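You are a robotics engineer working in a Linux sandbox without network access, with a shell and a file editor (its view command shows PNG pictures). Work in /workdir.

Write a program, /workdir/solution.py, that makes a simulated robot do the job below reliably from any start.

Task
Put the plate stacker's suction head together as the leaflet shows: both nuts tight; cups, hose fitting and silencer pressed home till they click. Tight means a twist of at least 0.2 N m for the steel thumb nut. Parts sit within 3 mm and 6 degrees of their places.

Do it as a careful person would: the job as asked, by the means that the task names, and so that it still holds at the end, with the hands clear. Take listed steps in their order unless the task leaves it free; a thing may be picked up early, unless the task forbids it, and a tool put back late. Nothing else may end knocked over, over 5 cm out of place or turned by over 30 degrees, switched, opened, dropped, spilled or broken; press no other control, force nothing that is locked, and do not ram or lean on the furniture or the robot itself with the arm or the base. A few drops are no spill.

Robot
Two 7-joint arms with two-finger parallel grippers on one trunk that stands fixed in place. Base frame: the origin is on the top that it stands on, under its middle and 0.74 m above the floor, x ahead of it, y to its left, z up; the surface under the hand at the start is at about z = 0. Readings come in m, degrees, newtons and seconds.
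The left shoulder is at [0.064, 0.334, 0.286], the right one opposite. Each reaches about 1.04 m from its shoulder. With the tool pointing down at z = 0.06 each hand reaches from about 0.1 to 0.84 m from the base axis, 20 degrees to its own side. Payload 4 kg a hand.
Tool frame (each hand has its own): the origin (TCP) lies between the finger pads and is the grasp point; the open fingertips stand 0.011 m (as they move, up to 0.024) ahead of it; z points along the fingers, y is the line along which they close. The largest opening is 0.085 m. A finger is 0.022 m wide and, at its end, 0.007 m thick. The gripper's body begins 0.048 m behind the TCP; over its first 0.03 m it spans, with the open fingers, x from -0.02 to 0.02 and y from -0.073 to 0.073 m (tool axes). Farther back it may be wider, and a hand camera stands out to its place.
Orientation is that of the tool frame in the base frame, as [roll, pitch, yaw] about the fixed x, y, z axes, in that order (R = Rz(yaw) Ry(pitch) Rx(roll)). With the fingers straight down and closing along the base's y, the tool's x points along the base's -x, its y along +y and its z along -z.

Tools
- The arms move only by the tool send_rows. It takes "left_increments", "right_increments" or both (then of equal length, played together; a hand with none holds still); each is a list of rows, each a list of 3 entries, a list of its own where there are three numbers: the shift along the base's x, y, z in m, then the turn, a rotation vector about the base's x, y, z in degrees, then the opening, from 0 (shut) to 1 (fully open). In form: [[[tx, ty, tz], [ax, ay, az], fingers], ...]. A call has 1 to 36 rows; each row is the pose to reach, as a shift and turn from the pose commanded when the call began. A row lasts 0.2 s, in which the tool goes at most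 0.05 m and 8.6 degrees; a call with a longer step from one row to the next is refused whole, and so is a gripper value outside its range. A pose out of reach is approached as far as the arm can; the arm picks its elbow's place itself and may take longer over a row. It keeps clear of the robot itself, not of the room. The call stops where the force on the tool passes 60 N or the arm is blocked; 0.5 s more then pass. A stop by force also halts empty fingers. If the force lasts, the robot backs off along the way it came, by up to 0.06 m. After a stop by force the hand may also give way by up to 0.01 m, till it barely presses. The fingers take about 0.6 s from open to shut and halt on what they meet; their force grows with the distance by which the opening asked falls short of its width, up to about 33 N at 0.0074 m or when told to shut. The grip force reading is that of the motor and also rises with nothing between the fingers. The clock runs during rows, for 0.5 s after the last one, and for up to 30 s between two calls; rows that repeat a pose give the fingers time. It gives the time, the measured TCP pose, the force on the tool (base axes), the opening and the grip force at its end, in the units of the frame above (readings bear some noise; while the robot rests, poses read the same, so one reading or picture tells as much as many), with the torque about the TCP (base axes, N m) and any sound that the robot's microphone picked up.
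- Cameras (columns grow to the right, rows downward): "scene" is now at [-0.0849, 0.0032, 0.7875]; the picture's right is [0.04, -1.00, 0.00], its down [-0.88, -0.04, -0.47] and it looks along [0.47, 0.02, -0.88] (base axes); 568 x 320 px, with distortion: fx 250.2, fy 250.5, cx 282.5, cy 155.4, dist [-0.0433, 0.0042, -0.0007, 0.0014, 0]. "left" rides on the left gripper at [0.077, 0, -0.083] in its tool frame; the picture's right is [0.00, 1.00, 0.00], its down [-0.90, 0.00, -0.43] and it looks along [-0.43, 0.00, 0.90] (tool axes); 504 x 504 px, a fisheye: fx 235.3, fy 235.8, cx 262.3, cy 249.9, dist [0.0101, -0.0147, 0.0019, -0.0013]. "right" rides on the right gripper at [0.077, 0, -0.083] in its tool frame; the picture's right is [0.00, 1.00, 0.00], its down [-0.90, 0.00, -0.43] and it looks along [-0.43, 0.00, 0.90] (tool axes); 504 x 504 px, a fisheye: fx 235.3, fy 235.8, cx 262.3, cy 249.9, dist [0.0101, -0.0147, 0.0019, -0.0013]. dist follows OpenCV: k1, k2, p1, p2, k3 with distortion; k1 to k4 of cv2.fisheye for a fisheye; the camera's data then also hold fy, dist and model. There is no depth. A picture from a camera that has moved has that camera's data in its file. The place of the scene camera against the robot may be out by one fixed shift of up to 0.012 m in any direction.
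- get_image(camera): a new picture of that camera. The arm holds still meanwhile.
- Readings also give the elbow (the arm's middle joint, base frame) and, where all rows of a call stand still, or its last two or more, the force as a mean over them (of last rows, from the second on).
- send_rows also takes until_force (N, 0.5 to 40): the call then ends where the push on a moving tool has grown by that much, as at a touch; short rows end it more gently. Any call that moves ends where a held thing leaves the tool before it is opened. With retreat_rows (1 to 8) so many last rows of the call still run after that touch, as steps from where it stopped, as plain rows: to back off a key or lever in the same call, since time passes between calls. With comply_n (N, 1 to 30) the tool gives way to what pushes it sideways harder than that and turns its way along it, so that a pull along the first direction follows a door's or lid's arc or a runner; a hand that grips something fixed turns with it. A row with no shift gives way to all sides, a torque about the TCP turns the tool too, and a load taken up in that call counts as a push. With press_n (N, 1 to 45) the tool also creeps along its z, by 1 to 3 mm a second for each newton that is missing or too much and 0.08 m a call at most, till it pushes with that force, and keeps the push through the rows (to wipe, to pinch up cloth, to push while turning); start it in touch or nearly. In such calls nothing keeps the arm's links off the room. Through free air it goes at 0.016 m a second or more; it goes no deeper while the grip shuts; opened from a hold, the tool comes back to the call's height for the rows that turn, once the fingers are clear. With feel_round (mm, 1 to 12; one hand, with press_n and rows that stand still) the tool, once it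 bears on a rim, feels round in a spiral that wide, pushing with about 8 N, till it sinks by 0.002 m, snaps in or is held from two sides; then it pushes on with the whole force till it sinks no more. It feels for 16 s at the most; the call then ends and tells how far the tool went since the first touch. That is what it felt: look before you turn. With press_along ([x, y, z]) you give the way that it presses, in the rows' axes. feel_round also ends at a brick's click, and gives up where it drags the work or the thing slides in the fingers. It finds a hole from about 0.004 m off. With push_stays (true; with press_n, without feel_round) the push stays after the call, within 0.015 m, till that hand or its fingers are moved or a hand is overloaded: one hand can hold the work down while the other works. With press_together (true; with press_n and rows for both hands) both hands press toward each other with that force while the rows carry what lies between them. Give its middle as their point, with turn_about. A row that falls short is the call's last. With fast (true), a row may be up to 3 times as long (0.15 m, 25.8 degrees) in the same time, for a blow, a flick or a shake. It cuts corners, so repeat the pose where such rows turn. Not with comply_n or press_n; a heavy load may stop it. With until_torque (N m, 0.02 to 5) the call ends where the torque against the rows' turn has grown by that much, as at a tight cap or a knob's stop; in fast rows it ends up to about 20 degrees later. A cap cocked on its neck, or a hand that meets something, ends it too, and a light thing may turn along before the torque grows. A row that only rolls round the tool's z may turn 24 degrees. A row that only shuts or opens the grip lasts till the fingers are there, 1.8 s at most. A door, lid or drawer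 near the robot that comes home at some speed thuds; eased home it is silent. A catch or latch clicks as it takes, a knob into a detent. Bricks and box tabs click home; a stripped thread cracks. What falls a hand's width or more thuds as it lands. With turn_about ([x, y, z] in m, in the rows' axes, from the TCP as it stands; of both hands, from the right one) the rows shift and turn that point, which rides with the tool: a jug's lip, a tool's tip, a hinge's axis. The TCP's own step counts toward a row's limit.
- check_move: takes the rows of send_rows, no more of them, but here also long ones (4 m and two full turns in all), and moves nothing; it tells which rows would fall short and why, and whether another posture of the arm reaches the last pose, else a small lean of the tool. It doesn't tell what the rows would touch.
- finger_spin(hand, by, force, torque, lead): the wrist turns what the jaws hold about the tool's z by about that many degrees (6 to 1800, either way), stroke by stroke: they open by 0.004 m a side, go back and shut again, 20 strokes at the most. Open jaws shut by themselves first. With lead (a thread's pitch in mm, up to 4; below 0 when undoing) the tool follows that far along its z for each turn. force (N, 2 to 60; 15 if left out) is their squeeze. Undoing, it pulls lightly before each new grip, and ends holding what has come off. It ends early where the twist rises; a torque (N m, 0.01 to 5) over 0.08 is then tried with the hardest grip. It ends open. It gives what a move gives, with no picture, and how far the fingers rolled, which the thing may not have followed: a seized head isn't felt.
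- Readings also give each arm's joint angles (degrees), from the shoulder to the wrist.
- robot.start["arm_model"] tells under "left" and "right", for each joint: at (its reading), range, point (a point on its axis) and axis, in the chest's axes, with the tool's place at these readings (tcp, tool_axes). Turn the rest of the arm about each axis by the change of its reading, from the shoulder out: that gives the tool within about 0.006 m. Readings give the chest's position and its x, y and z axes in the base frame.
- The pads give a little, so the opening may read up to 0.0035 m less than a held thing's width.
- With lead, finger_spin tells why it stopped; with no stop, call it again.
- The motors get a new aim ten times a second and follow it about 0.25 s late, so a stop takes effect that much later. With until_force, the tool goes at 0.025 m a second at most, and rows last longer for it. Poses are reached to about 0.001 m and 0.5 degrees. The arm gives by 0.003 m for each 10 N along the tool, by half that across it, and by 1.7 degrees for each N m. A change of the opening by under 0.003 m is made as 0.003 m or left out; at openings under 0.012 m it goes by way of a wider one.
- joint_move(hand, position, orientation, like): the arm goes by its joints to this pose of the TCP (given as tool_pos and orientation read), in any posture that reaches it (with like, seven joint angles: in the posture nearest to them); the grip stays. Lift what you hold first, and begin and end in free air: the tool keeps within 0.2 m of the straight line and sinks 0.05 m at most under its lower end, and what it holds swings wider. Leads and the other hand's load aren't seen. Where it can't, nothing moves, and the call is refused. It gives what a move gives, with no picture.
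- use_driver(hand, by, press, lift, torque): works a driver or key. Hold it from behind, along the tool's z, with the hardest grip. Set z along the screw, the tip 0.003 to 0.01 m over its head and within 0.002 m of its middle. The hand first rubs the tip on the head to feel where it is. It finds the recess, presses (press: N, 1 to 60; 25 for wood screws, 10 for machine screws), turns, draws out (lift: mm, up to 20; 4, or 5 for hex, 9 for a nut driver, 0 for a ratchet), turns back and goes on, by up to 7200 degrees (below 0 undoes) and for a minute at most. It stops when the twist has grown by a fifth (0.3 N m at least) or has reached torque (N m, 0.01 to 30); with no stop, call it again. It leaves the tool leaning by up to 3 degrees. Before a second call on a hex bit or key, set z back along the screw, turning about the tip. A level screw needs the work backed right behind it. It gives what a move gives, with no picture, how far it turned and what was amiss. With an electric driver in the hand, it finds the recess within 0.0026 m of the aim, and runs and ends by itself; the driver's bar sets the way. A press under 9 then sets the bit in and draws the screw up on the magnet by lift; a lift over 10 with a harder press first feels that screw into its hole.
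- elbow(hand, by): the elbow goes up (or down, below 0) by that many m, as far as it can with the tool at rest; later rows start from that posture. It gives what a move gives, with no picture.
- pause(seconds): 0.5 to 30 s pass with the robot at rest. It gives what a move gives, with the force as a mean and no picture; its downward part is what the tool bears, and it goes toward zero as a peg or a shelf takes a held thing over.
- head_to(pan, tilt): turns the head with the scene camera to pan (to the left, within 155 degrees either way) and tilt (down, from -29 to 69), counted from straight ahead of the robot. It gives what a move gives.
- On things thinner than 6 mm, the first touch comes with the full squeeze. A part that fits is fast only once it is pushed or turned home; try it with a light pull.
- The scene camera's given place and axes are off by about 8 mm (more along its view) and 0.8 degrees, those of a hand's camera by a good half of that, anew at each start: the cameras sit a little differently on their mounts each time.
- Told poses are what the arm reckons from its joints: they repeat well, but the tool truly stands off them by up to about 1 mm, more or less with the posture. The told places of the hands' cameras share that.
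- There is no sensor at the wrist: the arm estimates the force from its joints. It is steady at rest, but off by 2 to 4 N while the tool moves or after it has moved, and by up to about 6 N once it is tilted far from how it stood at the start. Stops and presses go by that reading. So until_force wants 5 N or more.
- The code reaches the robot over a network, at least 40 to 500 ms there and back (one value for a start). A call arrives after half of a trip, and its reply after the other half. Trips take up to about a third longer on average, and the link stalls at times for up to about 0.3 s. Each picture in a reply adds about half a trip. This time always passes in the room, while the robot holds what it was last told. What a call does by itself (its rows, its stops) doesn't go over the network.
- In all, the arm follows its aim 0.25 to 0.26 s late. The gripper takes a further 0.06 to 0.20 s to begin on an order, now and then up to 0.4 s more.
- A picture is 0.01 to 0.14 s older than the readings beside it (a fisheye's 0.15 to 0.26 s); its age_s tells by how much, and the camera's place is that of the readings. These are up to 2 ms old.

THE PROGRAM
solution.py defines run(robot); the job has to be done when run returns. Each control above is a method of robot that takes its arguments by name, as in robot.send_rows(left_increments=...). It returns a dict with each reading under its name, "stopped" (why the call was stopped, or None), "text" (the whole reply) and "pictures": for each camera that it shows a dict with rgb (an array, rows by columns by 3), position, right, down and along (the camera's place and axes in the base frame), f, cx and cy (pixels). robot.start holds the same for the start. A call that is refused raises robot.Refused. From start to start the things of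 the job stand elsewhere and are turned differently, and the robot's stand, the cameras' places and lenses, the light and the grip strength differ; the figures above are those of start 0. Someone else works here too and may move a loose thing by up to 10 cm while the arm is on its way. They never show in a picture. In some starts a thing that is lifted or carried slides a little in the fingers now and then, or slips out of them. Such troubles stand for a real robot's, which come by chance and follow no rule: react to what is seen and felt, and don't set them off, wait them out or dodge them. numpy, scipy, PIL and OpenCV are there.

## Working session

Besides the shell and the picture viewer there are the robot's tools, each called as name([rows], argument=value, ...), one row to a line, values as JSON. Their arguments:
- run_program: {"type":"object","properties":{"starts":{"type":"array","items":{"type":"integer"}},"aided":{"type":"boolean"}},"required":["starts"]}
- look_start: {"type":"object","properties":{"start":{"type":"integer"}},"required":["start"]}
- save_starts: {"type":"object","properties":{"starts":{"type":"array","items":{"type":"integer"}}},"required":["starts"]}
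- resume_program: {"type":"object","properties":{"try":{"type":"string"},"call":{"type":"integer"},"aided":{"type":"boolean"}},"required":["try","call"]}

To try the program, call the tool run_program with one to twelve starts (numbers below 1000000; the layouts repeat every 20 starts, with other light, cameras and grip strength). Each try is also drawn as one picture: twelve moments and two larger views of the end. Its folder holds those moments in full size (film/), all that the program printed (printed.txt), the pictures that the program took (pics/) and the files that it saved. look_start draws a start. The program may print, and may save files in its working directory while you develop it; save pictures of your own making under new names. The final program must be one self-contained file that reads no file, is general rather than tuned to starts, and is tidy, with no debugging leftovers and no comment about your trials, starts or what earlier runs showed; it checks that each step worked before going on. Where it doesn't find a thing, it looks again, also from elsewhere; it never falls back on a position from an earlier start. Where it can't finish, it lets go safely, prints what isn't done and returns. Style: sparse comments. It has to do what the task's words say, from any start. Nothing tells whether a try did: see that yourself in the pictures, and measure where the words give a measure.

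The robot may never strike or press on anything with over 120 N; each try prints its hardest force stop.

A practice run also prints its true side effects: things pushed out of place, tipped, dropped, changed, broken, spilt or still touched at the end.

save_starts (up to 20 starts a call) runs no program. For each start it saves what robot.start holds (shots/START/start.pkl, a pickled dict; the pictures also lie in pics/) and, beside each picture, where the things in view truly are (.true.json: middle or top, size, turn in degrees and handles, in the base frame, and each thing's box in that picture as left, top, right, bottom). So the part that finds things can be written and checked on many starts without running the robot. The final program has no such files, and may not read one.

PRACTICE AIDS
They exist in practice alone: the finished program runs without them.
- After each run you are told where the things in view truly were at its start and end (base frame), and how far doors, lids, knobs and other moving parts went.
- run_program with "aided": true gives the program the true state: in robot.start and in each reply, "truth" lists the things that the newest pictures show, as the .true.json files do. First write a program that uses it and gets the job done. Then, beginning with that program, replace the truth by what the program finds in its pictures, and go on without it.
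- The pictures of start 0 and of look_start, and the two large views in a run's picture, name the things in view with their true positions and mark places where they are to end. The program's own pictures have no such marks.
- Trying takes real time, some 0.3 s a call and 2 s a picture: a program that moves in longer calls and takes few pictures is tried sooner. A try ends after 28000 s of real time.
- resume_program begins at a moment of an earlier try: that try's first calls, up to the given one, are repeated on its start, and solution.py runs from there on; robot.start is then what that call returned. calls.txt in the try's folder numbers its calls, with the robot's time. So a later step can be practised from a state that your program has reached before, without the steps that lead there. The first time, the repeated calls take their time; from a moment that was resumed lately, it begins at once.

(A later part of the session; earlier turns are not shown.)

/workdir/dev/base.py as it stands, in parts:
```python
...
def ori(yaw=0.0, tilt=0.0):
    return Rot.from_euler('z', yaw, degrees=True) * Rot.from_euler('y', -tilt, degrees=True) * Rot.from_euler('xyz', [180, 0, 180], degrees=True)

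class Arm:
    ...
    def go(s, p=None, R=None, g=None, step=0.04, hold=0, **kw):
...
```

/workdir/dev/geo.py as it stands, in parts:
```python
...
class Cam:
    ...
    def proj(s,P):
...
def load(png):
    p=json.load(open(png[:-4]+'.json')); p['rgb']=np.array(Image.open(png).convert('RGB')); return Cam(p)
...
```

```bash
cd /workdir; python3 -c "
import sys,glob; sys.path.insert(0,'dev')
from geo import *
O = np.array([0.519, 0.107, 0.003]); U = np.array([-0.03, -0.415, 0]); U /= np.linalg.norm(U)
V = np.array([0.145, -0.0105, 0.26]); V /= np.linalg.norm(V)
fs=sorted(glob.glob('runs/003_start0/pics/*left.png'))[1:]
uv=[(u,0.22) for u in [0.055, 0.158, 0.262, 0.365]]+[(u,.14) for u in [0.365, 0.262, 0.158, 0.055]]+[(.12,.06),(.32,.06)]
ims=[]
for f,(u,v) in zip(fs,uv):
    c=load(f); w=0.062 if v>.1 else .124; h=.052
    a,b=np.meshgrid(np.linspace(u-w,u+w,int(w/.062*500)),np.linspace(v+h,v-h,420))
    p=c.proj(O+a[...,None]*U+b[...,None]*V).astype(np.float32)
    ims.append(cv2.remap(c.rgb,p[...,0],p[...,1],cv2.INTER_LANCZOS4))
im=np.vstack([np.hstack(ims[:4]),np.hstack(ims[7:3:-1]),np.hstack(ims[8:])])
Image.fromarray(np.clip(im*1.3,0,255).astype(np.uint8)).save('pics/leaflet.png')
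"
```

```text
(no output)
```

View /workdir/pics/leaflet.png

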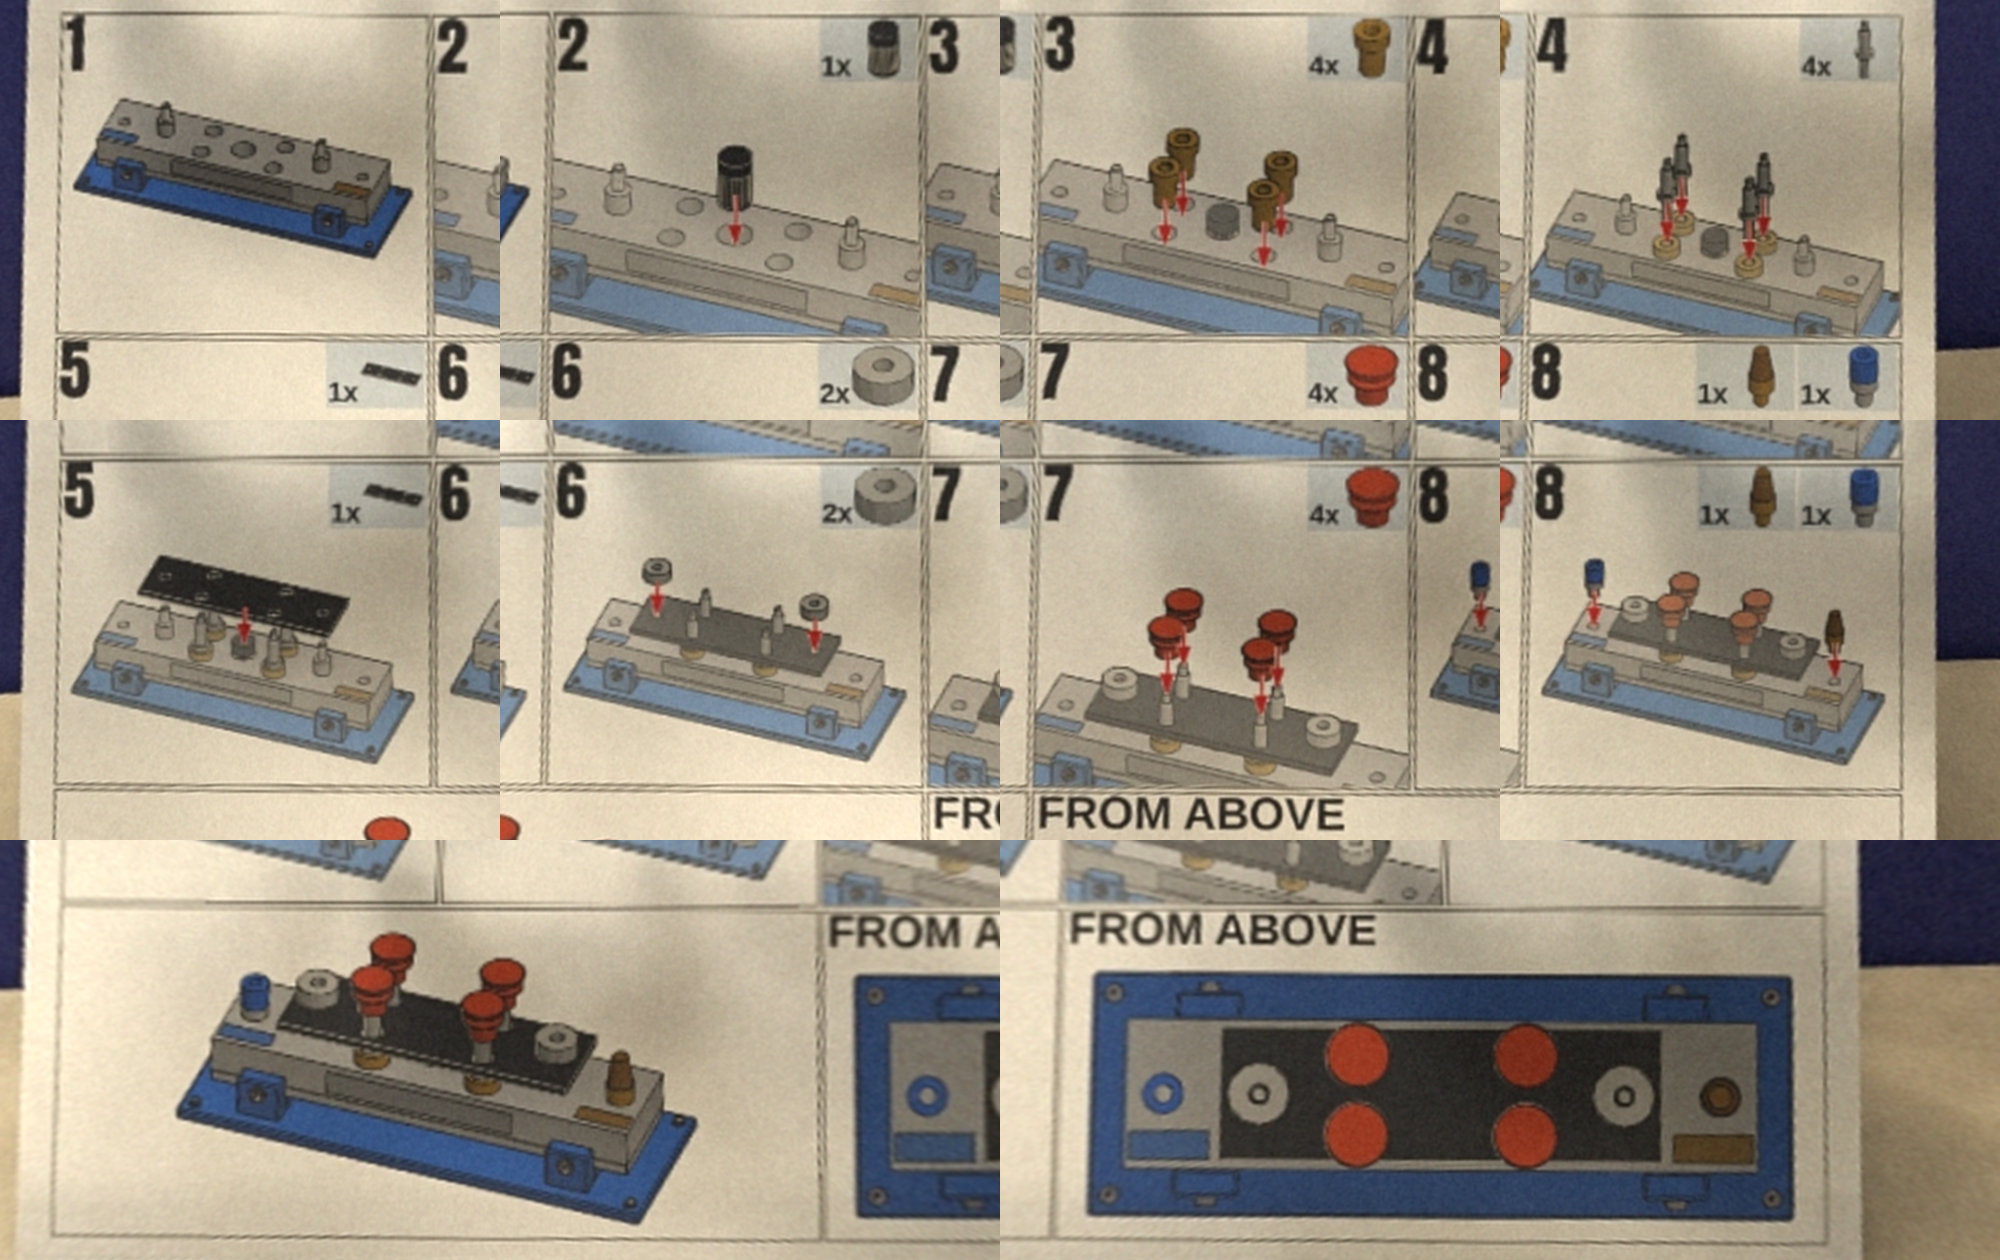

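```bash
cd /workdir; cat dev/base.py > solution.py; cat >> solution.py <<'EOF'

def run(robot):
    L, Rr = Arm(robot, 'left'), Arm(robot, 'right')
    def shot(A, tag):
        r = robot.get_image(camera=A.hand); print(tag, A.last[A.hand + '_tool_pos'], A.last[A.hand + '_orientation'], A.last[A.hand + '_joint angles'])
    Rr.go([0.3, -0.6, 0.35])
    L.go([0.3, -0.14, 0.2])
    for z, yaws in [(0.14, (0, 45, 90, 135, 180)), (0.2, (180, 90, 0))]:
        for yaw in yaws:
            L.go([0.29, -0.14, z], ori(yaw), hold=2); shot(L, 'cal')
    for p, yaw, t in [((0.36, -0.14, 0.11), 0, 0), ((0.36, -0.06, 0.11), 0, 0), ((0.36, -0.22, 0.11), 0, 0), ((0.30, -0.14, 0.12), 0, 30), ((0.30, -0.07, 0.12), 0, 35)]:
        L.go(p, ori(yaw, t), hold=2); shot(L, 'bar')
    L.go([0.3, 0.0, 0.16], ori())
    for p, yaw, t in [((0.30, 0.10, 0.115), 0, 35), ((0.30, 0.18, 0.115), 0, 35), ((0.36, 0.14, 0.11), 0, 0), ((0.45, 0.12, 0.09), 0, -10), ((0.39, 0.26, 0.07), 0, 0), ((0.29, 0.3, 0.07), 0, 30)]:
        L.go(p, ori(yaw, t), hold=2); shot(L, 'stems')
    L.go([0.3, 0.3, 0.2], ori())
    L.go([0.2, 0.3, 0.3], ori())
    Rr.go([0.26, -0.42, 0.12], ori())
    for p, yaw, t in [((0.26, -0.42, 0.09), 0, 35), ((0.33, -0.40, 0.08), 0, 0), ((0.41, -0.34, 0.05), 0, 0), ((0.47, -0.34, 0.05), 0, -10), ((0.47, -0.256, 0.05), 0, -10), ((0.41, -0.256, 0.05), 0, 0), ((0.41, -0.256, 0.08), 0, 0), ((0.41, -0.159, 0.08), 0, 10), ((0.46, -0.125, 0.07), 0, -10), ((0.45, -0.125, 0.04), 0, 0)]:
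        Rr.go(p, ori(yaw, t), hold=2); shot(Rr, 'right')
EOF
```

```text
(no output)
```

run_program(starts=[0])

```text
start 0: the program ran to its end; ended at 89 s after 64 calls; force stops 0; side effects: none; picture: runs/004_start0/film.png
truly, at the start (base frame, m): guide bush middle [0.324, 0.254, 0.009], turned -140.0 degrees; plunger stem middle [0.294, 0.203, 0.039], turned -90.0 degrees; guide bush middle [0.381, -0.035, 0.016], turned 134.0 degrees; plunger stem middle [0.294, 0.161, 0.039], turned -90.0 degrees; guide bush middle [0.136, 0.034, 0.016], turned 156.0 degrees; plunger stem middle [0.294, 0.119, 0.039], turned -90.0 degrees; guide bush middle [0.277, 0.301, 0.016], turned -57.0 degrees; plunger stem middle [0.294, 0.077, 0.039], turned -90.0 degrees; dust filter middle [0.406, -0.159, 0.019], turned 51.0 degrees; keeper plate middle [0.39, 0.12, 0.015], turned -90.0 degrees; suction cup middle [0.248, -0.357, 0.031], turned -90.0 degrees; suction cup middle [0.248, -0.399, 0.031], turned -90.0 degrees; suction cup middle [0.248, -0.441, 0.031], turned -90.0 degrees; suction cup middle [0.248, -0.483, 0.031], turned -90.0 degrees; steel thumb nut middle [0.116, -0.448, 0.008], turned -152.0 degrees; steel thumb nut middle [0.402, -0.34, 0.008], turned -108.0 degrees
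truly, at the end (base frame, m): guide bush middle [0.324, 0.254, 0.009], turned -140.0 degrees; plunger stem middle [0.294, 0.203, 0.039], turned -90.0 degrees; guide bush middle [0.381, -0.035, 0.016], turned 134.0 degrees; plunger stem middle [0.294, 0.161, 0.039], turned -90.0 degrees; guide bush middle [0.136, 0.034, 0.016], turned 156.0 degrees; plunger stem middle [0.294, 0.119, 0.039], turned -90.0 degrees; guide bush middle [0.277, 0.301, 0.016], turned -57.0 degrees; plunger stem middle [0.294, 0.077, 0.039], turned -90.0 degrees; dust filter middle [0.406, -0.159, 0.019], turned 51.0 degrees; keeper plate middle [0.39, 0.12, 0.015], turned -90.0 degrees; suction cup middle [0.248, -0.357, 0.031], turned -90.0 degrees; suction cup middle [0.248, -0.399, 0.031], turned -90.0 degrees; suction cup middle [0.248, -0.441, 0.031], turned -90.0 degrees; suction cup middle [0.248, -0.483, 0.031], turned -90.0 degrees; steel thumb nut middle [0.116, -0.448, 0.008], turned -152.0 degrees; steel thumb nut middle [0.402, -0.34, 0.008], turned -108.0 degrees
] [179.7, 0.0, -44.9] [83.7, 40.7, 34.4, 85.7, -25.1, 61.4, 1.2]
cal [0.2902, -0.1402, 0.1399] [180.0, 0.1, -0.1] [89.6, 43.7, 45.8, 85.8, -33.3, 64.8, -37.2]
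cal [0.2899, -0.1396, 0.2001] [179.9, 0.1, -0.1] [90.7, 39.8, 48.8, 80.9, -30.4, 72.8, -39.6]
cal [0.2902, -0.1397, 0.1999] [-179.9, -0.1, -89.9] [79.2, 35.1, 26.3, 80.6, -15.9, 67.8, 38.8]
cal [0.2904, -0.1401, 0.2001] [-179.7, 0.1, 179.8] [66.2, 33.7, 4.2, 79.9, -2.6, 66.2, 118.5]
bar [0.3598, -0.1395, 0.1099] [-179.8, 0.1, 179.8] [58.8, 43.8, 2.8, 79.0, -2.4, 57.1, 124.7]
bar [0.3601, -0.0597, 0.1103] [-179.7, 0.1, 179.9] [54.1, 36.6, 3.0, 93.8, -2.5, 49.4, 130.1]
bar [0.3598, -0.2202, 0.1096] [-179.9, 0.0, -180.0] [62.6, 52.9, 3.1, 59.6, -2.7, 67.5, 120.3]
bar [0.2998, -0.14, 0.1205] [-179.8, 29.9, -179.9] [96.7, 40.0, 26.8, 98.9, 19.7, 38.5, 88.4]
bar [0.2995, -0.0697, 0.1197] [-179.7, 35.0, -179.9] [106.8, 37.4, 37.3, 114.4, 26.8, 28.3, 79.7]
stems [0.3001, 0.1, 0.1153] [179.9, 35.0, 179.8] [119.4, 34.1, 63.0, 144.8, 36.8, 2.4, 78.2]
stems [0.3, 0.1024, 0.1152] [179.9, 35.0, 179.8] [118.7, 33.4, 61.9, 145.2, 57.6, 2.8, 57.5]
stems [0.3602, 0.0619, 0.1107] [-179.9, -0.1, -179.9] [33.2, 28.6, -11.4, 110.9, 8.0, 41.2, 130.5]
stems [0.4505, 0.0421, 0.0901] [-179.9, -10.0, -180.0] [24.2, 44.0, -14.5, 86.2, 4.9, 59.0, 141.7]
stems [0.3901, 0.1821, 0.0705] [179.9, 0.0, 179.9] [16.3, 30.0, -10.3, 120.6, 10.4, 30.3, 145.7]
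stems [0.3379, 0.2027, 0.0707] [179.9, 15.5, -179.9] [48.7, 22.9, 20.2, 144.6, 24.0, 0.5, 125.1]
right [0.2608, -0.4199, 0.1165] [-180.0, 4.0, 180.0] [-18.9, 7.2, 9.0, 145.0, -7.2, 24.5, -145.8]
right [0.3301, -0.4006, 0.1065] [-180.0, -31.1, -180.0] [1.8, 36.8, 16.5, 107.7, -2.8, 67.0, -164.0]
right [0.4105, -0.34, 0.0772] [-180.0, -31.1, -180.0] [14.0, 47.7, 25.1, 93.3, -14.4, 74.3, -163.4]
right [0.4699, -0.3402, 0.0771] [-179.7, -41.1, 179.8] [10.5, 60.9, 24.5, 68.3, -14.5, 95.7, -165.9]
right [0.4701, -0.2563, 0.0771] [-179.7, -41.1, 179.8] [18.9, 61.7, 26.4, 67.0, -20.8, 97.8, -171.5]
right [0.4094, -0.2563, 0.0768] [-179.9, -31.0, 179.8] [28.3, 50.0, 34.0, 92.7, -24.6, 78.1, -165.0]
right [0.4098, -0.256, 0.1065] [-179.9, -31.1, 179.8] [28.9, 47.1, 35.1, 91.7, -23.1, 81.6, -165.9]
right [0.41, -0.1593, 0.1066] [-180.0, -21.2, -179.8] [48.5, 46.1, 47.2, 95.9, -34.7, 76.8, -168.7]
right [0.4597, -0.1256, 0.0965] [-179.8, -41.1, 179.7] [36.5, 66.0, 44.2, 61.3, -40.1, 108.7, -175.5]
right [0.4501, -0.1258, 0.067] [-179.9, -31.3, 179.7] [42.7, 61.4, 46.4, 75.6, -41.0, 93.0, -171.5]
```

```bash
cd /workdir; ls runs/*/pics/*.png | grep 004_start | xargs -n1 basename | tr '\n' ' '
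```

```text
000_left.png 000_right.png 000_scene.png 005_left.png 007_left.png 010_left.png 012_left.png 015_left.png 017_left.png 020_left.png 022_left.png 025_left.png 027_left.png 029_left.png 032_left.png 034_left.png 038_left.png 040_left.png 043_left.png 046_left.png 048_left.png 051_left.png 057_right.png 059_right.png 062_right.png 064_right.png 067_right.png 069_right.png 071_right.png 074_right.png 076_right.png 078_right.png 
```

```bash
cd /workdir; head -8 runs/004_start0/printed.txt; cat > dev/mont.py <<'EOF'
import sys
from PIL import Image, ImageDraw
def mont(fs,out,cols=4,crop=None,scale=1,gain=1.0,rot=True):
    ims=[]
    for f in fs:
        im=Image.open(f).convert('RGB')
        if rot and 'scene' not in f: im=im.rotate(180)
        if crop: im=im.crop(crop)
        if gain!=1: im=im.point(lambda v:min(255,int(255*(v/255)**(1/gain))))
        im=im.resize((int(im.width*scale),int(im.height*scale)),Image.LANCZOS)
        ImageDraw.Draw(im).text((2,2),f.split('/')[-1],fill=(255,255,0)); ims.append(im)
    w=max(i.width for i in ims); h=max(i.height for i in ims)
    o=Image.new('RGB',(w*min(cols,len(ims)),h*((len(ims)+cols-1)//cols)))
    for i,im in enumerate(ims): o.paste(im,((i%cols)*w,(i//cols)*h))
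    o.save(out)
EOF
python3 -c "
import sys; sys.path.insert(0,'dev')
from mont import *
P='runs/004_start0/pics/'
mont([P+f for f in '032_left.png 034_left.png 038_left.png 046_left.png 048_left.png 051_left.png 057_right.png 074_right.png 078_right.png'.split()],'pics/a.png',cols=3,crop=(40,130,464,430),scale=1.55,gain=1.2)
"
```

```text
cal [0.2899, -0.1396, 0.1401] [180.0, 0.0, -180.0] [63.3, 37.8, -0.8, 84.7, 0.5, 57.5, 115.9]
cal [0.2902, -0.1396, 0.1398] [179.8, -0.1, -135.1] [70.0, 37.9, 10.7, 84.8, -8.0, 58.1, 77.8]
cal [0.2902, -0.1394, 0.1399] [-180.0, 0.0, -89.9] [77.4, 38.8, 23.0, 85.3, -16.6, 59.3, 39.5]
cal [0.2898, -0.1401, 0.14] [179.7, 0.0, -44.9] [83.7, 40.7, 34.4, 85.7, -25.1, 61.4, 1.2]
cal [0.2902, -0.1402, 0.1399] [180.0, 0.1, -0.1] [89.6, 43.7, 45.8, 85.8, -33.3, 64.8, -37.2]
cal [0.2899, -0.1396, 0.2001] [179.9, 0.1, -0.1] [90.7, 39.8, 48.8, 80.9, -30.4, 72.8, -39.6]
cal [0.2902, -0.1397, 0.1999] [-179.9, -0.1, -89.9] [79.2, 35.1, 26.3, 80.6, -15.9, 67.8, 38.8]
cal [0.2904, -0.1401, 0.2001] [-179.7, 0.1, 179.8] [66.2, 33.7, 4.2, 79.9, -2.6, 66.2, 118.5]
```

View /workdir/pics/a.png

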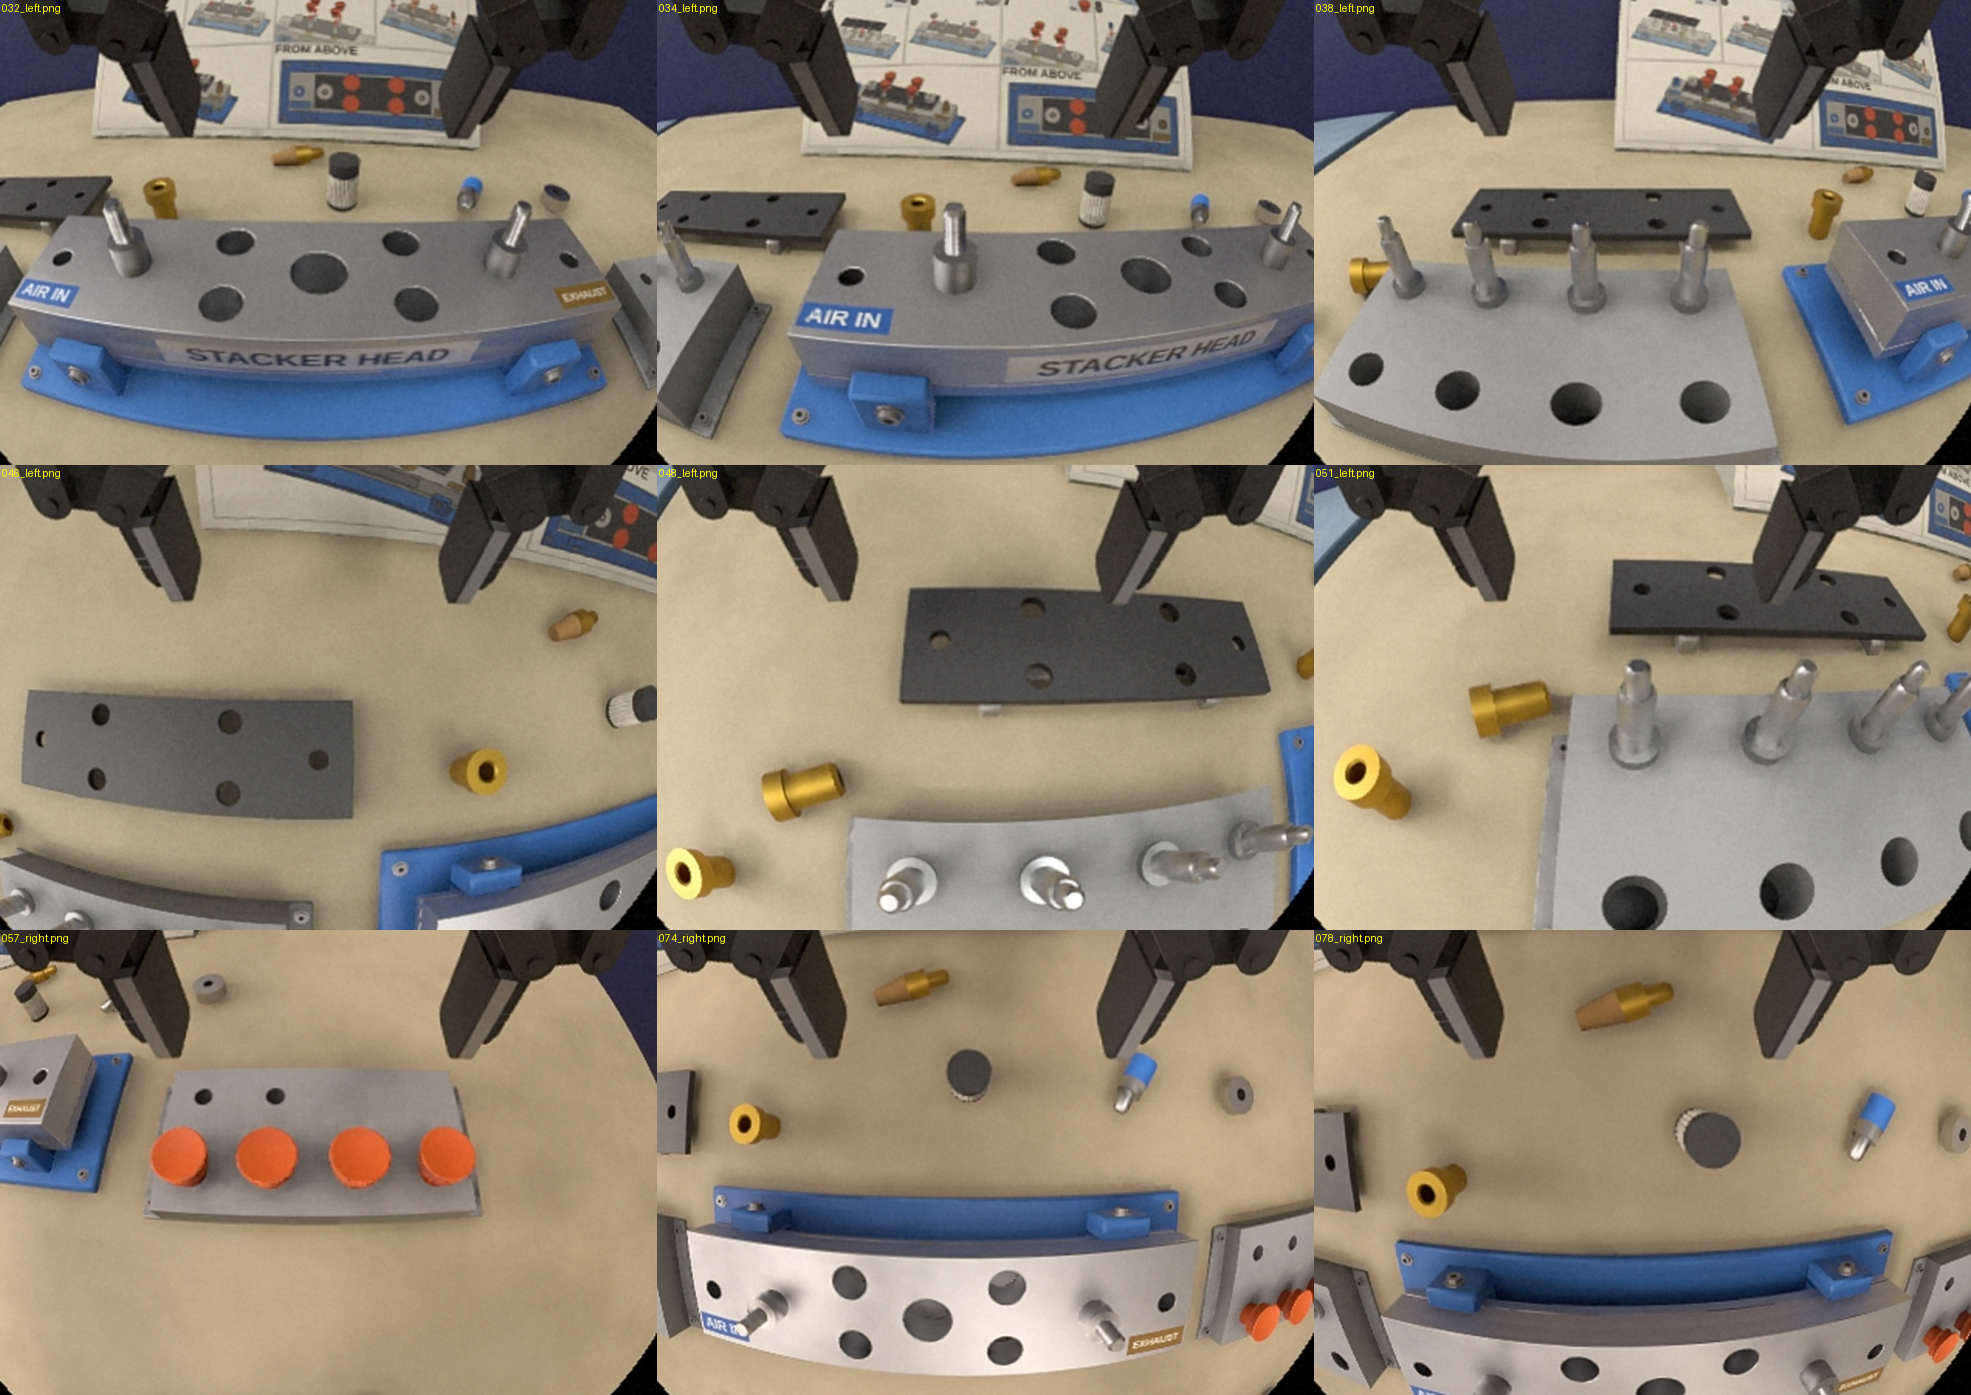

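```bash
cd /workdir; cat > dev/fit1.py <<'EOF'
import sys,glob,copy; sys.path.insert(0,'dev')
from geo import *
from scipy.spatial.transform import Rotation as Rot
from scipy.optimize import least_squares
from scipy.ndimage import map_coordinates, gaussian_filter
def corr(c,d):
    c2=copy.copy(c); c2.R=c.R@Rot.from_rotvec(d[3:6]).as_matrix(); c2.p=c.p+c.R@d[:3]; return c2
def circ(c,r,n=24):
    a=np.arange(n)*2*np.pi/n
    return np.array(c)+np.c_[r*np.cos(a),r*np.sin(a),0*a], np.c_[-np.sin(a),np.cos(a),0*a]
def seg(a,b,n):
    a,b=np.array(a,float),np.array(b,float); t=(np.arange(n)+.5)/n
    return a+t[:,None]*(b-a), np.tile((b-a)/np.linalg.norm(b-a),(n,1))
def edges(c,P,T,w):
    uv=c.proj(P); t=c.proj(P+T*1e-4)-uv; t/=np.linalg.norm(t,axis=1,keepdims=True); n=np.c_[t[:,1],-t[:,0]]
    s=np.arange(-w-1,w+1.01,0.25)
    if not hasattr(c,'sm'): c.sm=cv2.GaussianBlur(c.rgb.astype(np.float32),(0,0),0.6)
    prof=0
    for o in (-1,0,1):
        q=uv[:,None]+s[None,:,None]*n[:,None]+o*t[:,None]*0.7
        prof=prof+np.stack([map_coordinates(c.sm[...,k],[q[...,1],q[...,0]],order=3,prefilter=False) for k in range(3)],-1)/3
    g=np.linalg.norm(prof[:,4:]-prof[:,:-4],axis=-1); ss=s[2:-2]
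    i=np.clip(np.argmax(g*np.exp(-(ss/w)**2*.5),1),1,len(ss)-2); k=np.arange(len(i))
    for _ in range(4):
        i=np.clip(i+(g[k,i+1]>g[k,i]).astype(int)-(g[k,i-1]>g[k,i]).astype(int),1,len(ss)-2)
    a,b,cc=g[k,i-1],g[k,i],g[k,i+1]; off=ss[i]+0.25*np.clip(.5*(a-cc)/(a-2*b+cc-1e-9),-1,1)
    ok=(b>10)&(np.abs(off)<w)&(np.hypot(uv[:,0]-c.K[0,2],uv[:,1]-c.K[1,2])<245)&(uv.min(1)>5)&(uv.max(1)<498)
    return uv+off[:,None]*n,n,ok
if __name__=='__main__':
    P='runs/004_start0/pics/'
    cams=[load(P+f'{i:03d}_left.png') for i in (5,7,10,12,15,17,20,22,25,27,29,32,34)]
    names='x y yaw z hl hw bx by rb rf py rp'.split()
    g0=np.array([.29,-.14,0,.042,.135,.031,.017,.036,.0085,.0115,.12,.0055])
    def model(g):
        x,y,yaw,z,hl,hw,bx,by,rb,rf,py,rp=g
        L=[circ([0,0,z],rf,32)]+[circ([a*bx,b*by,z],rb) for a in(-1,1) for b in(-1,1)]+[circ([0,b*py,z],rp,16) for b in(-1,1)]
        L+=[seg([a*hw,-hl,z],[a*hw,hl,z],30) for a in(-1,1)]+[seg([-hw,a*hl,z],[hw,a*hl,z],10) for a in(-1,1)]
        R=Rot.from_euler('z',yaw).as_matrix()
        return np.vstack([l[0] for l in L])@R.T+[x,y,0],np.vstack([l[1] for l in L])@R.T
    v=np.r_[np.zeros(6),g0,np.zeros(len(cams)*6)]
    def cam(v,i): return corr(corr(cams[i],v[:6]),v[18+6*i:24+6*i])
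    for c in cams: c.sm=cv2.GaussianBlur(c.rgb.astype(np.float32),(0,0),0.6)
    for it,w in enumerate([10,8,6,4,3,2,2,2]):
        Pm,Tm=model(v[6:18]); E=[edges(cam(v,i),Pm,Tm,w) for i in range(len(cams))]
        sig=1e-6 if it<5 else 1
        def res(v):
            Pm,_=model(v[6:18])
            r=[((cam(v,i).proj(Pm)-e)*n).sum(1)[ok] for i,(e,n,ok) in enumerate(E)]
            return np.concatenate(r+[(v[18:].reshape(-1,6)/(sig*np.array([3e-4]*3+[8e-4]*3))).ravel()*.3])
        if it<5:
            s=least_squares(lambda u:res(np.r_[u,v[18:]]),v[:18],loss='cauchy',f_scale=max(.3,w/6),x_scale=1e-3); v[:18]=s.x
        else:
            s=least_squares(res,v,loss='cauchy',f_scale=.3,x_scale=1e-3,max_nfev=15); v=s.x
        print(it,np.median(abs(s.fun)),np.round(v[:3]*1e3,2),np.round(np.degrees(v[3:6]),2),dict(zip(names,np.round(v[6:18]*1e3,2).tolist())))
    for i in range(len(cams)): print(np.round(cams[i].R@v[18+6*i:21+6*i]*1e3,2),np.round(np.degrees(cams[i].R@v[21+6*i:24+6*i]),3))
    np.save('dev/he0_left.npy',v[:6])
    ims=[]
    for i in (0,2,8,11):
        c=cam(v,i); im=cv2.resize(c.rgb,None,fx=3,fy=3,interpolation=cv2.INTER_CUBIC); uv=c.proj(model(v[6:18])[0])
        for p in uv: cv2.circle(im,tuple(np.round((p+.5)*3-.5).astype(int)),1,(255,0,0),-1)
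        m=((uv.mean(0))*3).astype(int); ims.append(cv2.getRectSubPix(im,(900,500),tuple(map(float,m))))
    Image.fromarray(np.vstack([np.hstack(ims[:2]),np.hstack(ims[2:])])).save('pics/a.png')
EOF
time python3 dev/fit1.py
```

```text
0 0.31478724507671363 [ 3.26  1.39 -2.63] [-0.67 -0.02 -0.39] {'x': 288.68, 'y': -139.76, 'yaw': 0.37, 'z': 52.47, 'hl': 134.89, 'hw': 31.76, 'bx': 17.02, 'by': 36.05, 'rb': 7.99, 'rf': 11.11, 'py': 119.09, 'rp': 4.7}
1 0.20497425498254024 [ 3.24  1.48 -2.68] [-0.65 -0.01 -0.39] {'x': 288.66, 'y': -139.77, 'yaw': 0.22, 'z': 52.56, 'hl': 135.02, 'hw': 31.78, 'bx': 16.98, 'by': 36.02, 'rb': 8.37, 'rf': 11.39, 'py': 118.99, 'rp': 5.24}
2 0.20355933905979448 [ 3.25  1.5  -2.71] [-0.65 -0.01 -0.39] {'x': 288.65, 'y': -139.77, 'yaw': 0.21, 'z': 52.58, 'hl': 135.04, 'hw': 31.79, 'bx': 16.98, 'by': 36.02, 'rb': 8.37, 'rf': 11.4, 'py': 119.0, 'rp': 5.25}
3 0.19871553955733331 [ 3.25  1.43 -2.7 ] [-0.67 -0.01 -0.39] {'x': 288.64, 'y': -139.76, 'yaw': 0.22, 'z': 52.56, 'hl': 135.05, 'hw': 31.78, 'bx': 16.99, 'by': 36.03, 'rb': 8.37, 'rf': 11.4, 'py': 119.0, 'rp': 5.25}
4 0.19575480133109685 [ 3.26  1.39 -2.69] [-0.68 -0.01 -0.39] {'x': 288.63, 'y': -139.76, 'yaw': 0.29, 'z': 52.55, 'hl': 135.06, 'hw': 31.78, 'bx': 16.99, 'by': 36.03, 'rb': 8.37, 'rf': 11.4, 'py': 119.01, 'rp': 5.25}
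5 0.13737030709300002 [ 2.88  2.15 -2.8 ] [-0.48  0.06 -0.43] {'x': 288.8, 'y': -140.03, 'yaw': 1.16, 'z': 52.89, 'hl': 135.01, 'hw': 31.74, 'bx': 16.96, 'by': 36.0, 'rb': 8.36, 'rf': 11.38, 'py': 118.99, 'rp': 5.23}
6 0.13954931790673877 [ 2.88  2.16 -2.81] [-0.48  0.06 -0.43] {'x': 288.8, 'y': -140.04, 'yaw': 1.16, 'z': 52.89, 'hl': 135.01, 'hw': 31.74, 'bx': 16.96, 'by': 36.0, 'rb': 8.36, 'rf': 11.39, 'py': 118.99, 'rp': 5.23}
7 0.13955483316047718 [ 2.88  2.16 -2.8 ] [-0.48  0.06 -0.43] {'x': 288.8, 'y': -140.04, 'yaw': 1.14, 'z': 52.89, 'hl': 135.01, 'hw': 31.74, 'bx': 16.96, 'by': 36.0, 'rb': 8.36, 'rf': 11.39, 'py': 118.99, 'rp': 5.23}
[0.28 0.08 0.02] [-0.061 -0.012 -0.033]
[-0.15 -0.29  0.35] [ 0.002 -0.007 -0.034]
[-0.07 -0.11 -0.01] [-0.083  0.002  0.043]
[ 0.12  0.06 -0.2 ] [-0.034 -0.015  0.013]
[-0.02  0.19 -0.26] [-0.1    0.006 -0.039]
[ 0.   -0.15  0.01] [-0.076  0.001  0.027]
[-0.02  0.13  0.12] [-0.029  0.002  0.025]
[ 0.02 -0.06  0.12] [-0.049 -0.154  0.008]
[ 0.01 -0.18 -0.18] [-0.016 -0.    -0.022]
[-0.04  0.03  0.03] [ 0.024 -0.002 -0.003]
[ 0.07  0.43 -0.42] [-0.098 -0.012 -0.037]
[-0.06  0.06  0.19] [-0.007 -0.038  0.004]
[-0.24  0.01  0.37] [ 0.002  0.011 -0.008]
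real	0m7.914s
user	0m10.817s
sys	0m0.276s
```

View /workdir/pics/a.png

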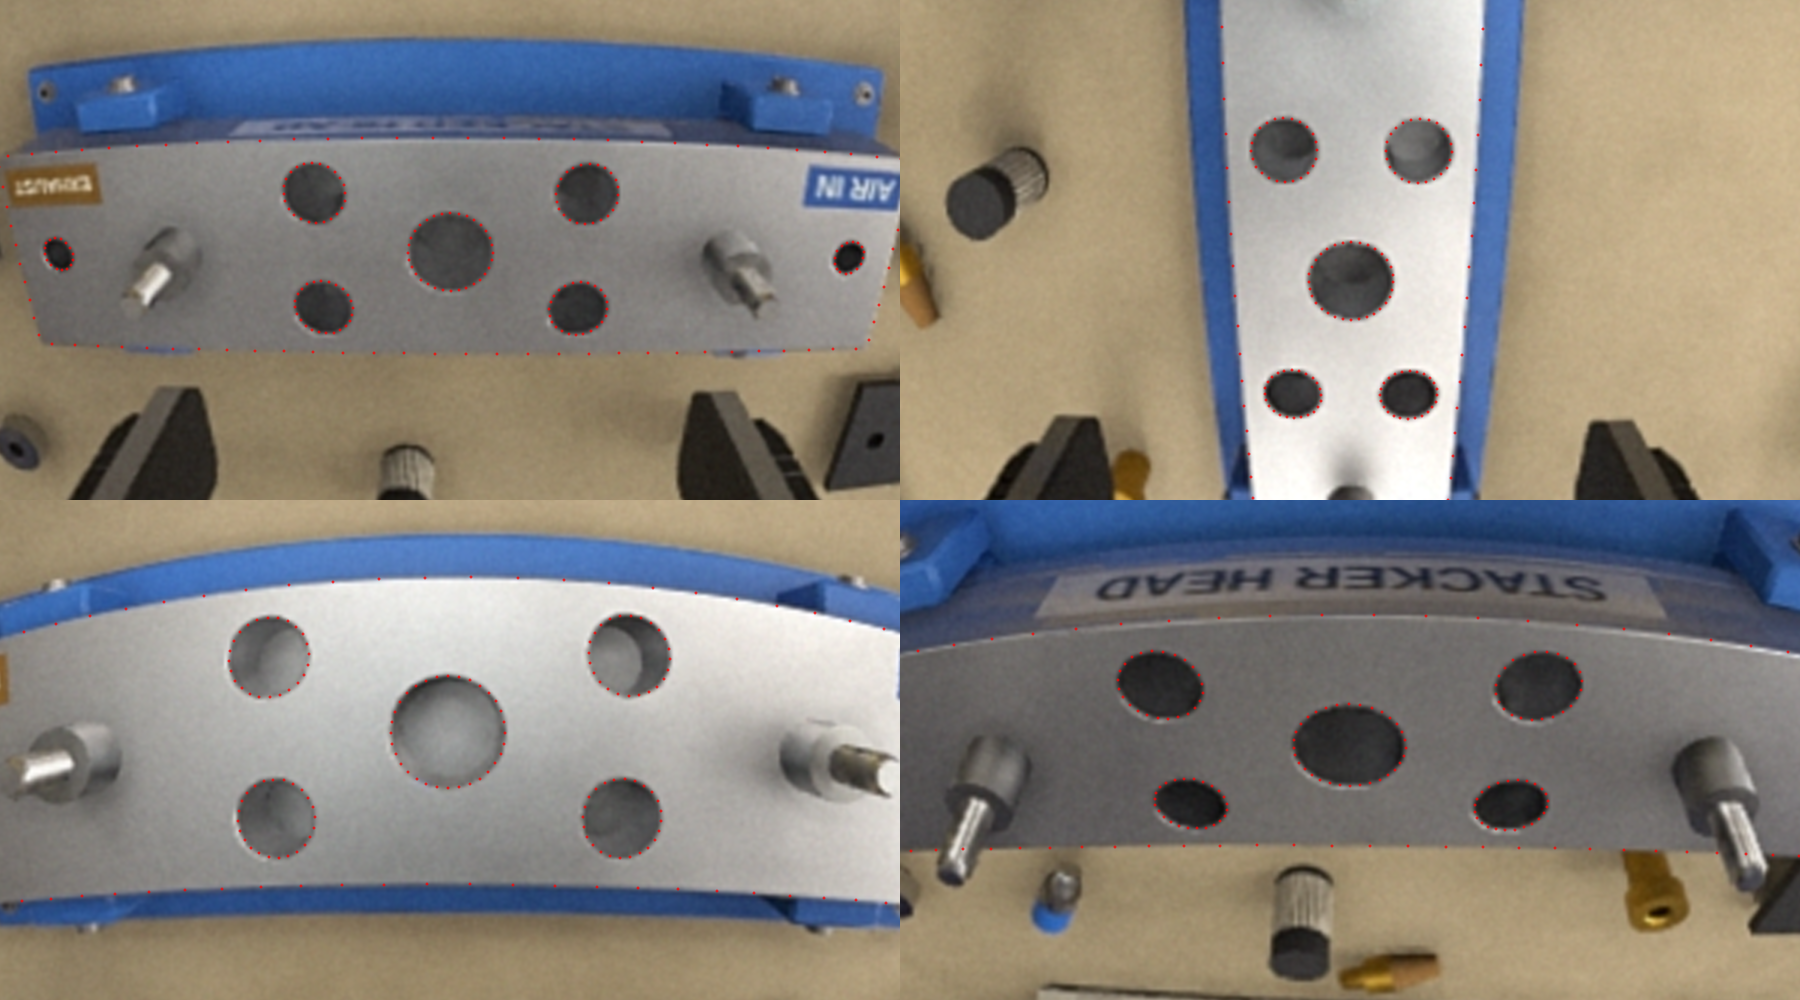

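```bash
cd /workdir; cat dev/base.py > solution.py; cat >> solution.py <<'EOF'

def run(robot):
    L, Rr = Arm(robot, 'left'), Arm(robot, 'right')
    def shot(A, tag):
        r = robot.get_image(camera=A.hand); print(tag, A.last[A.hand + '_tool_pos'], A.last[A.hand + '_orientation'], A.last[A.hand + '_joint angles'])
    L.go([0.35, 0.35, 0.3])
    Rr.go([0.3, -0.14, 0.2])
    for z, yaws in [(0.14, (0, -60, -120, -180))]:
        for yaw in yaws:
            Rr.go([0.29, -0.14, z], ori(yaw), hold=3); shot(Rr, 'cal')
    Rr.go([0.3, -0.14, 0.15], ori(-90))
    Rr.go([0.41, -0.2, 0.15], ori(0))
    for p, yaw, t in [((0.467, -0.256, 0.03), 0, 0), ((0.46, -0.34, 0.03), 0, 0), ((0.43, -0.34, 0.03), 0, 10), ((0.44, -0.34, 0.1), 0, 0), ((0.45, -0.085, 0.1), -90, 0), ((0.464, -0.19, 0.1), -90, 0), ((0.464, -0.19, 0.05), -90, 0), ((0.464, -0.19, 0.1), -90, 0), ((0.40, -0.12, 0.1), 90, 0)]:
        if yaw == 90: Rr.go([0.42, -0.15, 0.12], ori(0))
        Rr.go(p, ori(yaw, t), hold=3); shot(Rr, 'right')
    Rr.go([0.40, -0.15, 0.15], ori(60))
    # filter from the side
    Rr.go([0.406, -0.159, 0.12], ori(90, 40), hold=3); shot(Rr, 'filter')
    Rr.go([0.406, -0.159, 0.075], ori(90, 40), hold=3); shot(Rr, 'filter')
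    Rr.go([0.406, -0.159, 0.16], ori(90, 20), hold=3)
    Rr.go([0.35, -0.55, 0.2], ori(0, 0), hold=3)
    # cups from the far side
    Rr.go([0.35, -0.55, 0.2], ori(-90, 0))
    Rr.go([0.26, -0.43, 0.15], ori(-170, 20))
    Rr.go([0.235, -0.42, 0.095], ori(-180, 45), hold=3); shot(Rr, 'cups')
    Rr.go([0.35, -0.55, 0.3], ori(-90, 0), hold=3)
    # stems from the left end
    L.go([0.35, 0.25, 0.2], ori(-60, 0))
    L.go([0.30, 0.21, 0.125], ori(-100, 50), hold=3); shot(L, 'stem')
    L.go([0.29, 0.28, 0.10], ori(-90, 50), hold=3); shot(L, 'bush')
    L.go([0.30, 0.21, 0.2], ori(-90, 30), hold=3)
    L.go([0.29, -0.075, 0.15], ori(-90, 50), hold=3); shot(L, 'stud')
EOF
```

```text
(no output)
```

run_program(starts=[0])

```text
start 0: the program ran to its end; ended at 93 s after 51 calls; force stops 0; side effects: none; picture: runs/005_start0/film.png
truly, at the start (base frame, m): guide bush middle [0.324, 0.254, 0.009], turned -140.0 degrees; plunger stem middle [0.294, 0.203, 0.039], turned -90.0 degrees; guide bush middle [0.381, -0.035, 0.016], turned 134.0 degrees; plunger stem middle [0.294, 0.161, 0.039], turned -90.0 degrees; guide bush middle [0.136, 0.034, 0.016], turned 156.0 degrees; plunger stem middle [0.294, 0.119, 0.039], turned -90.0 degrees; guide bush middle [0.277, 0.301, 0.016], turned -57.0 degrees; plunger stem middle [0.294, 0.077, 0.039], turned -90.0 degrees; dust filter middle [0.406, -0.159, 0.019], turned 51.0 degrees; keeper plate middle [0.39, 0.12, 0.015], turned -90.0 degrees; suction cup middle [0.248, -0.357, 0.031], turned -90.0 degrees; suction cup middle [0.248, -0.399, 0.031], turned -90.0 degrees; suction cup middle [0.248, -0.441, 0.031], turned -90.0 degrees; suction cup middle [0.248, -0.483, 0.031], turned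 -90.0 degrees; steel thumb nut middle [0.116, -0.448, 0.008], turned -152.0 degrees; steel thumb nut middle [0.402, -0.34, 0.008], turned -108.0 degrees
truly, at the end (base frame, m): guide bush middle [0.324, 0.254, 0.009], turned -140.0 degrees; plunger stem middle [0.294, 0.203, 0.039], turned -90.0 degrees; guide bush middle [0.381, -0.035, 0.016], turned 134.0 degrees; plunger stem middle [0.294, 0.161, 0.039], turned -90.0 degrees; guide bush middle [0.136, 0.034, 0.016], turned 156.0 degrees; plunger stem middle [0.294, 0.119, 0.039], turned -90.0 degrees; guide bush middle [0.277, 0.301, 0.016], turned -57.0 degrees; plunger stem middle [0.294, 0.077, 0.039], turned -90.0 degrees; dust filter middle [0.406, -0.159, 0.019], turned 51.0 degrees; keeper plate middle [0.39, 0.12, 0.015], turned -90.0 degrees; suction cup middle [0.248, -0.357, 0.031], turned -90.0 degrees; suction cup middle [0.248, -0.399, 0.031], turned -90.0 degrees; suction cup middle [0.248, -0.441, 0.031], turned -90.0 degrees; suction cup middle [0.248, -0.483, 0.031], turned -90.0 degrees; steel thumb nut middle [0.116, -0.448, 0.008], turned -152.0 degrees; steel thumb nut middle [0.402, -0.34, 0.008], turned -108.0 degrees
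cal [0.2897, -0.14, 0.1401] [-179.9, 0.1, -179.9] [99.1, 43.9, 94.0, 129.0, -49.4, 65.3, -157.6]
cal [0.2896, -0.1403, 0.1395] [180.0, 0.1, 130.3] [83.7, 86.3, 130.3, 128.7, -59.1, 117.5, -175.6]
cal [0.2898, -0.1414, 0.1395] [-180.0, -0.1, 129.9] [83.5, 86.1, 130.3, 128.8, -59.0, 117.4, -175.6]
cal [0.2899, -0.1426, 0.1397] [-180.0, -0.1, 129.9] [83.4, 86.0, 130.2, 128.9, -58.9, 117.3, -175.4]
right [0.4665, -0.2582, 0.0297] [179.8, -0.2, -50.5] [50.9, 57.0, 66.6, 114.3, -64.8, 57.9, -1.5]
right [0.4592, -0.3428, 0.0299] [179.8, -0.2, -50.5] [39.7, 56.0, 66.5, 117.0, -65.2, 56.6, 11.9]
right [0.4295, -0.3427, 0.0298] [-172.2, -6.4, -50.9] [39.9, 48.9, 62.8, 132.6, -83.4, 43.7, 33.3]
right [0.4396, -0.3425, 0.0999] [179.7, -0.1, -50.5] [45.6, 48.8, 76.7, 117.5, -55.1, 62.6, 7.6]
right [0.449, -0.0875, 0.0995] [179.7, -0.1, -140.1] [75.7, 67.2, 89.7, 102.6, -67.8, 85.2, -114.3]
right [0.4632, -0.1924, 0.0999] [179.7, -0.1, -140.5] [65.1, 65.3, 90.4, 108.9, -66.3, 82.8, -98.1]
right [0.4634, -0.1923, 0.0501] [179.7, -0.1, -140.5] [63.9, 69.9, 85.8, 111.2, -72.4, 79.5, -95.7]
right [0.4635, -0.1926, 0.0998] [179.7, -0.1, -140.5] [65.1, 65.3, 90.4, 108.9, -66.4, 82.8, -98.1]
right [0.3994, -0.1226, 0.1005] [179.7, 0.0, 39.5] [71.1, 39.9, 59.7, 114.2, -44.0, 52.2, 51.6]
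filter [0.4055, -0.1616, 0.12] [-147.3, -24.5, 32.2] [15.1, 33.2, 27.7, 125.9, -68.6, 60.5, 104.9]
filter [0.4051, -0.1613, 0.0748] [-147.3, -24.5, 32.2] [12.8, 40.2, 24.8, 127.1, -75.4, 58.2, 113.9]
cups [0.2344, -0.4229, 0.0945] [-142.6, -27.0, 120.3] [32.4, 92.4, 100.7, 116.7, -41.4, 101.8, -136.7]
stem [0.3072, 0.2161, 0.1352] [-177.7, 44.0, 86.5] [-29.9, 123.1, -160.8, 134.4, 64.0, 117.4, 175.4]
STOP stopped in row 2 (left hand): the arm was blocked (upper arm on something outside); the commanded pose is now the measured one
bush [0.3033, 0.2282, 0.1318] [-178.8, 43.5, 87.7] [-32.6, 123.0, -161.2, 136.1, 62.9, 117.4, 174.6]
stud [0.2903, -0.0754, 0.1497] [-179.5, 50.0, 90.0] [-0.9, 107.5, -121.9, 134.4, 110.6, 83.8, 146.9]
```

```bash
cd /workdir; python3 -c "
import sys,glob; sys.path.insert(0,'dev')
from mont import *
fs=[f for f in sorted(glob.glob('runs/005_start0/pics/*.png')) if '/000' not in f]
mont(fs[4:],'pics/a.png',cols=5,scale=.75,gain=1.2)
"
```

```text
(no output)
```

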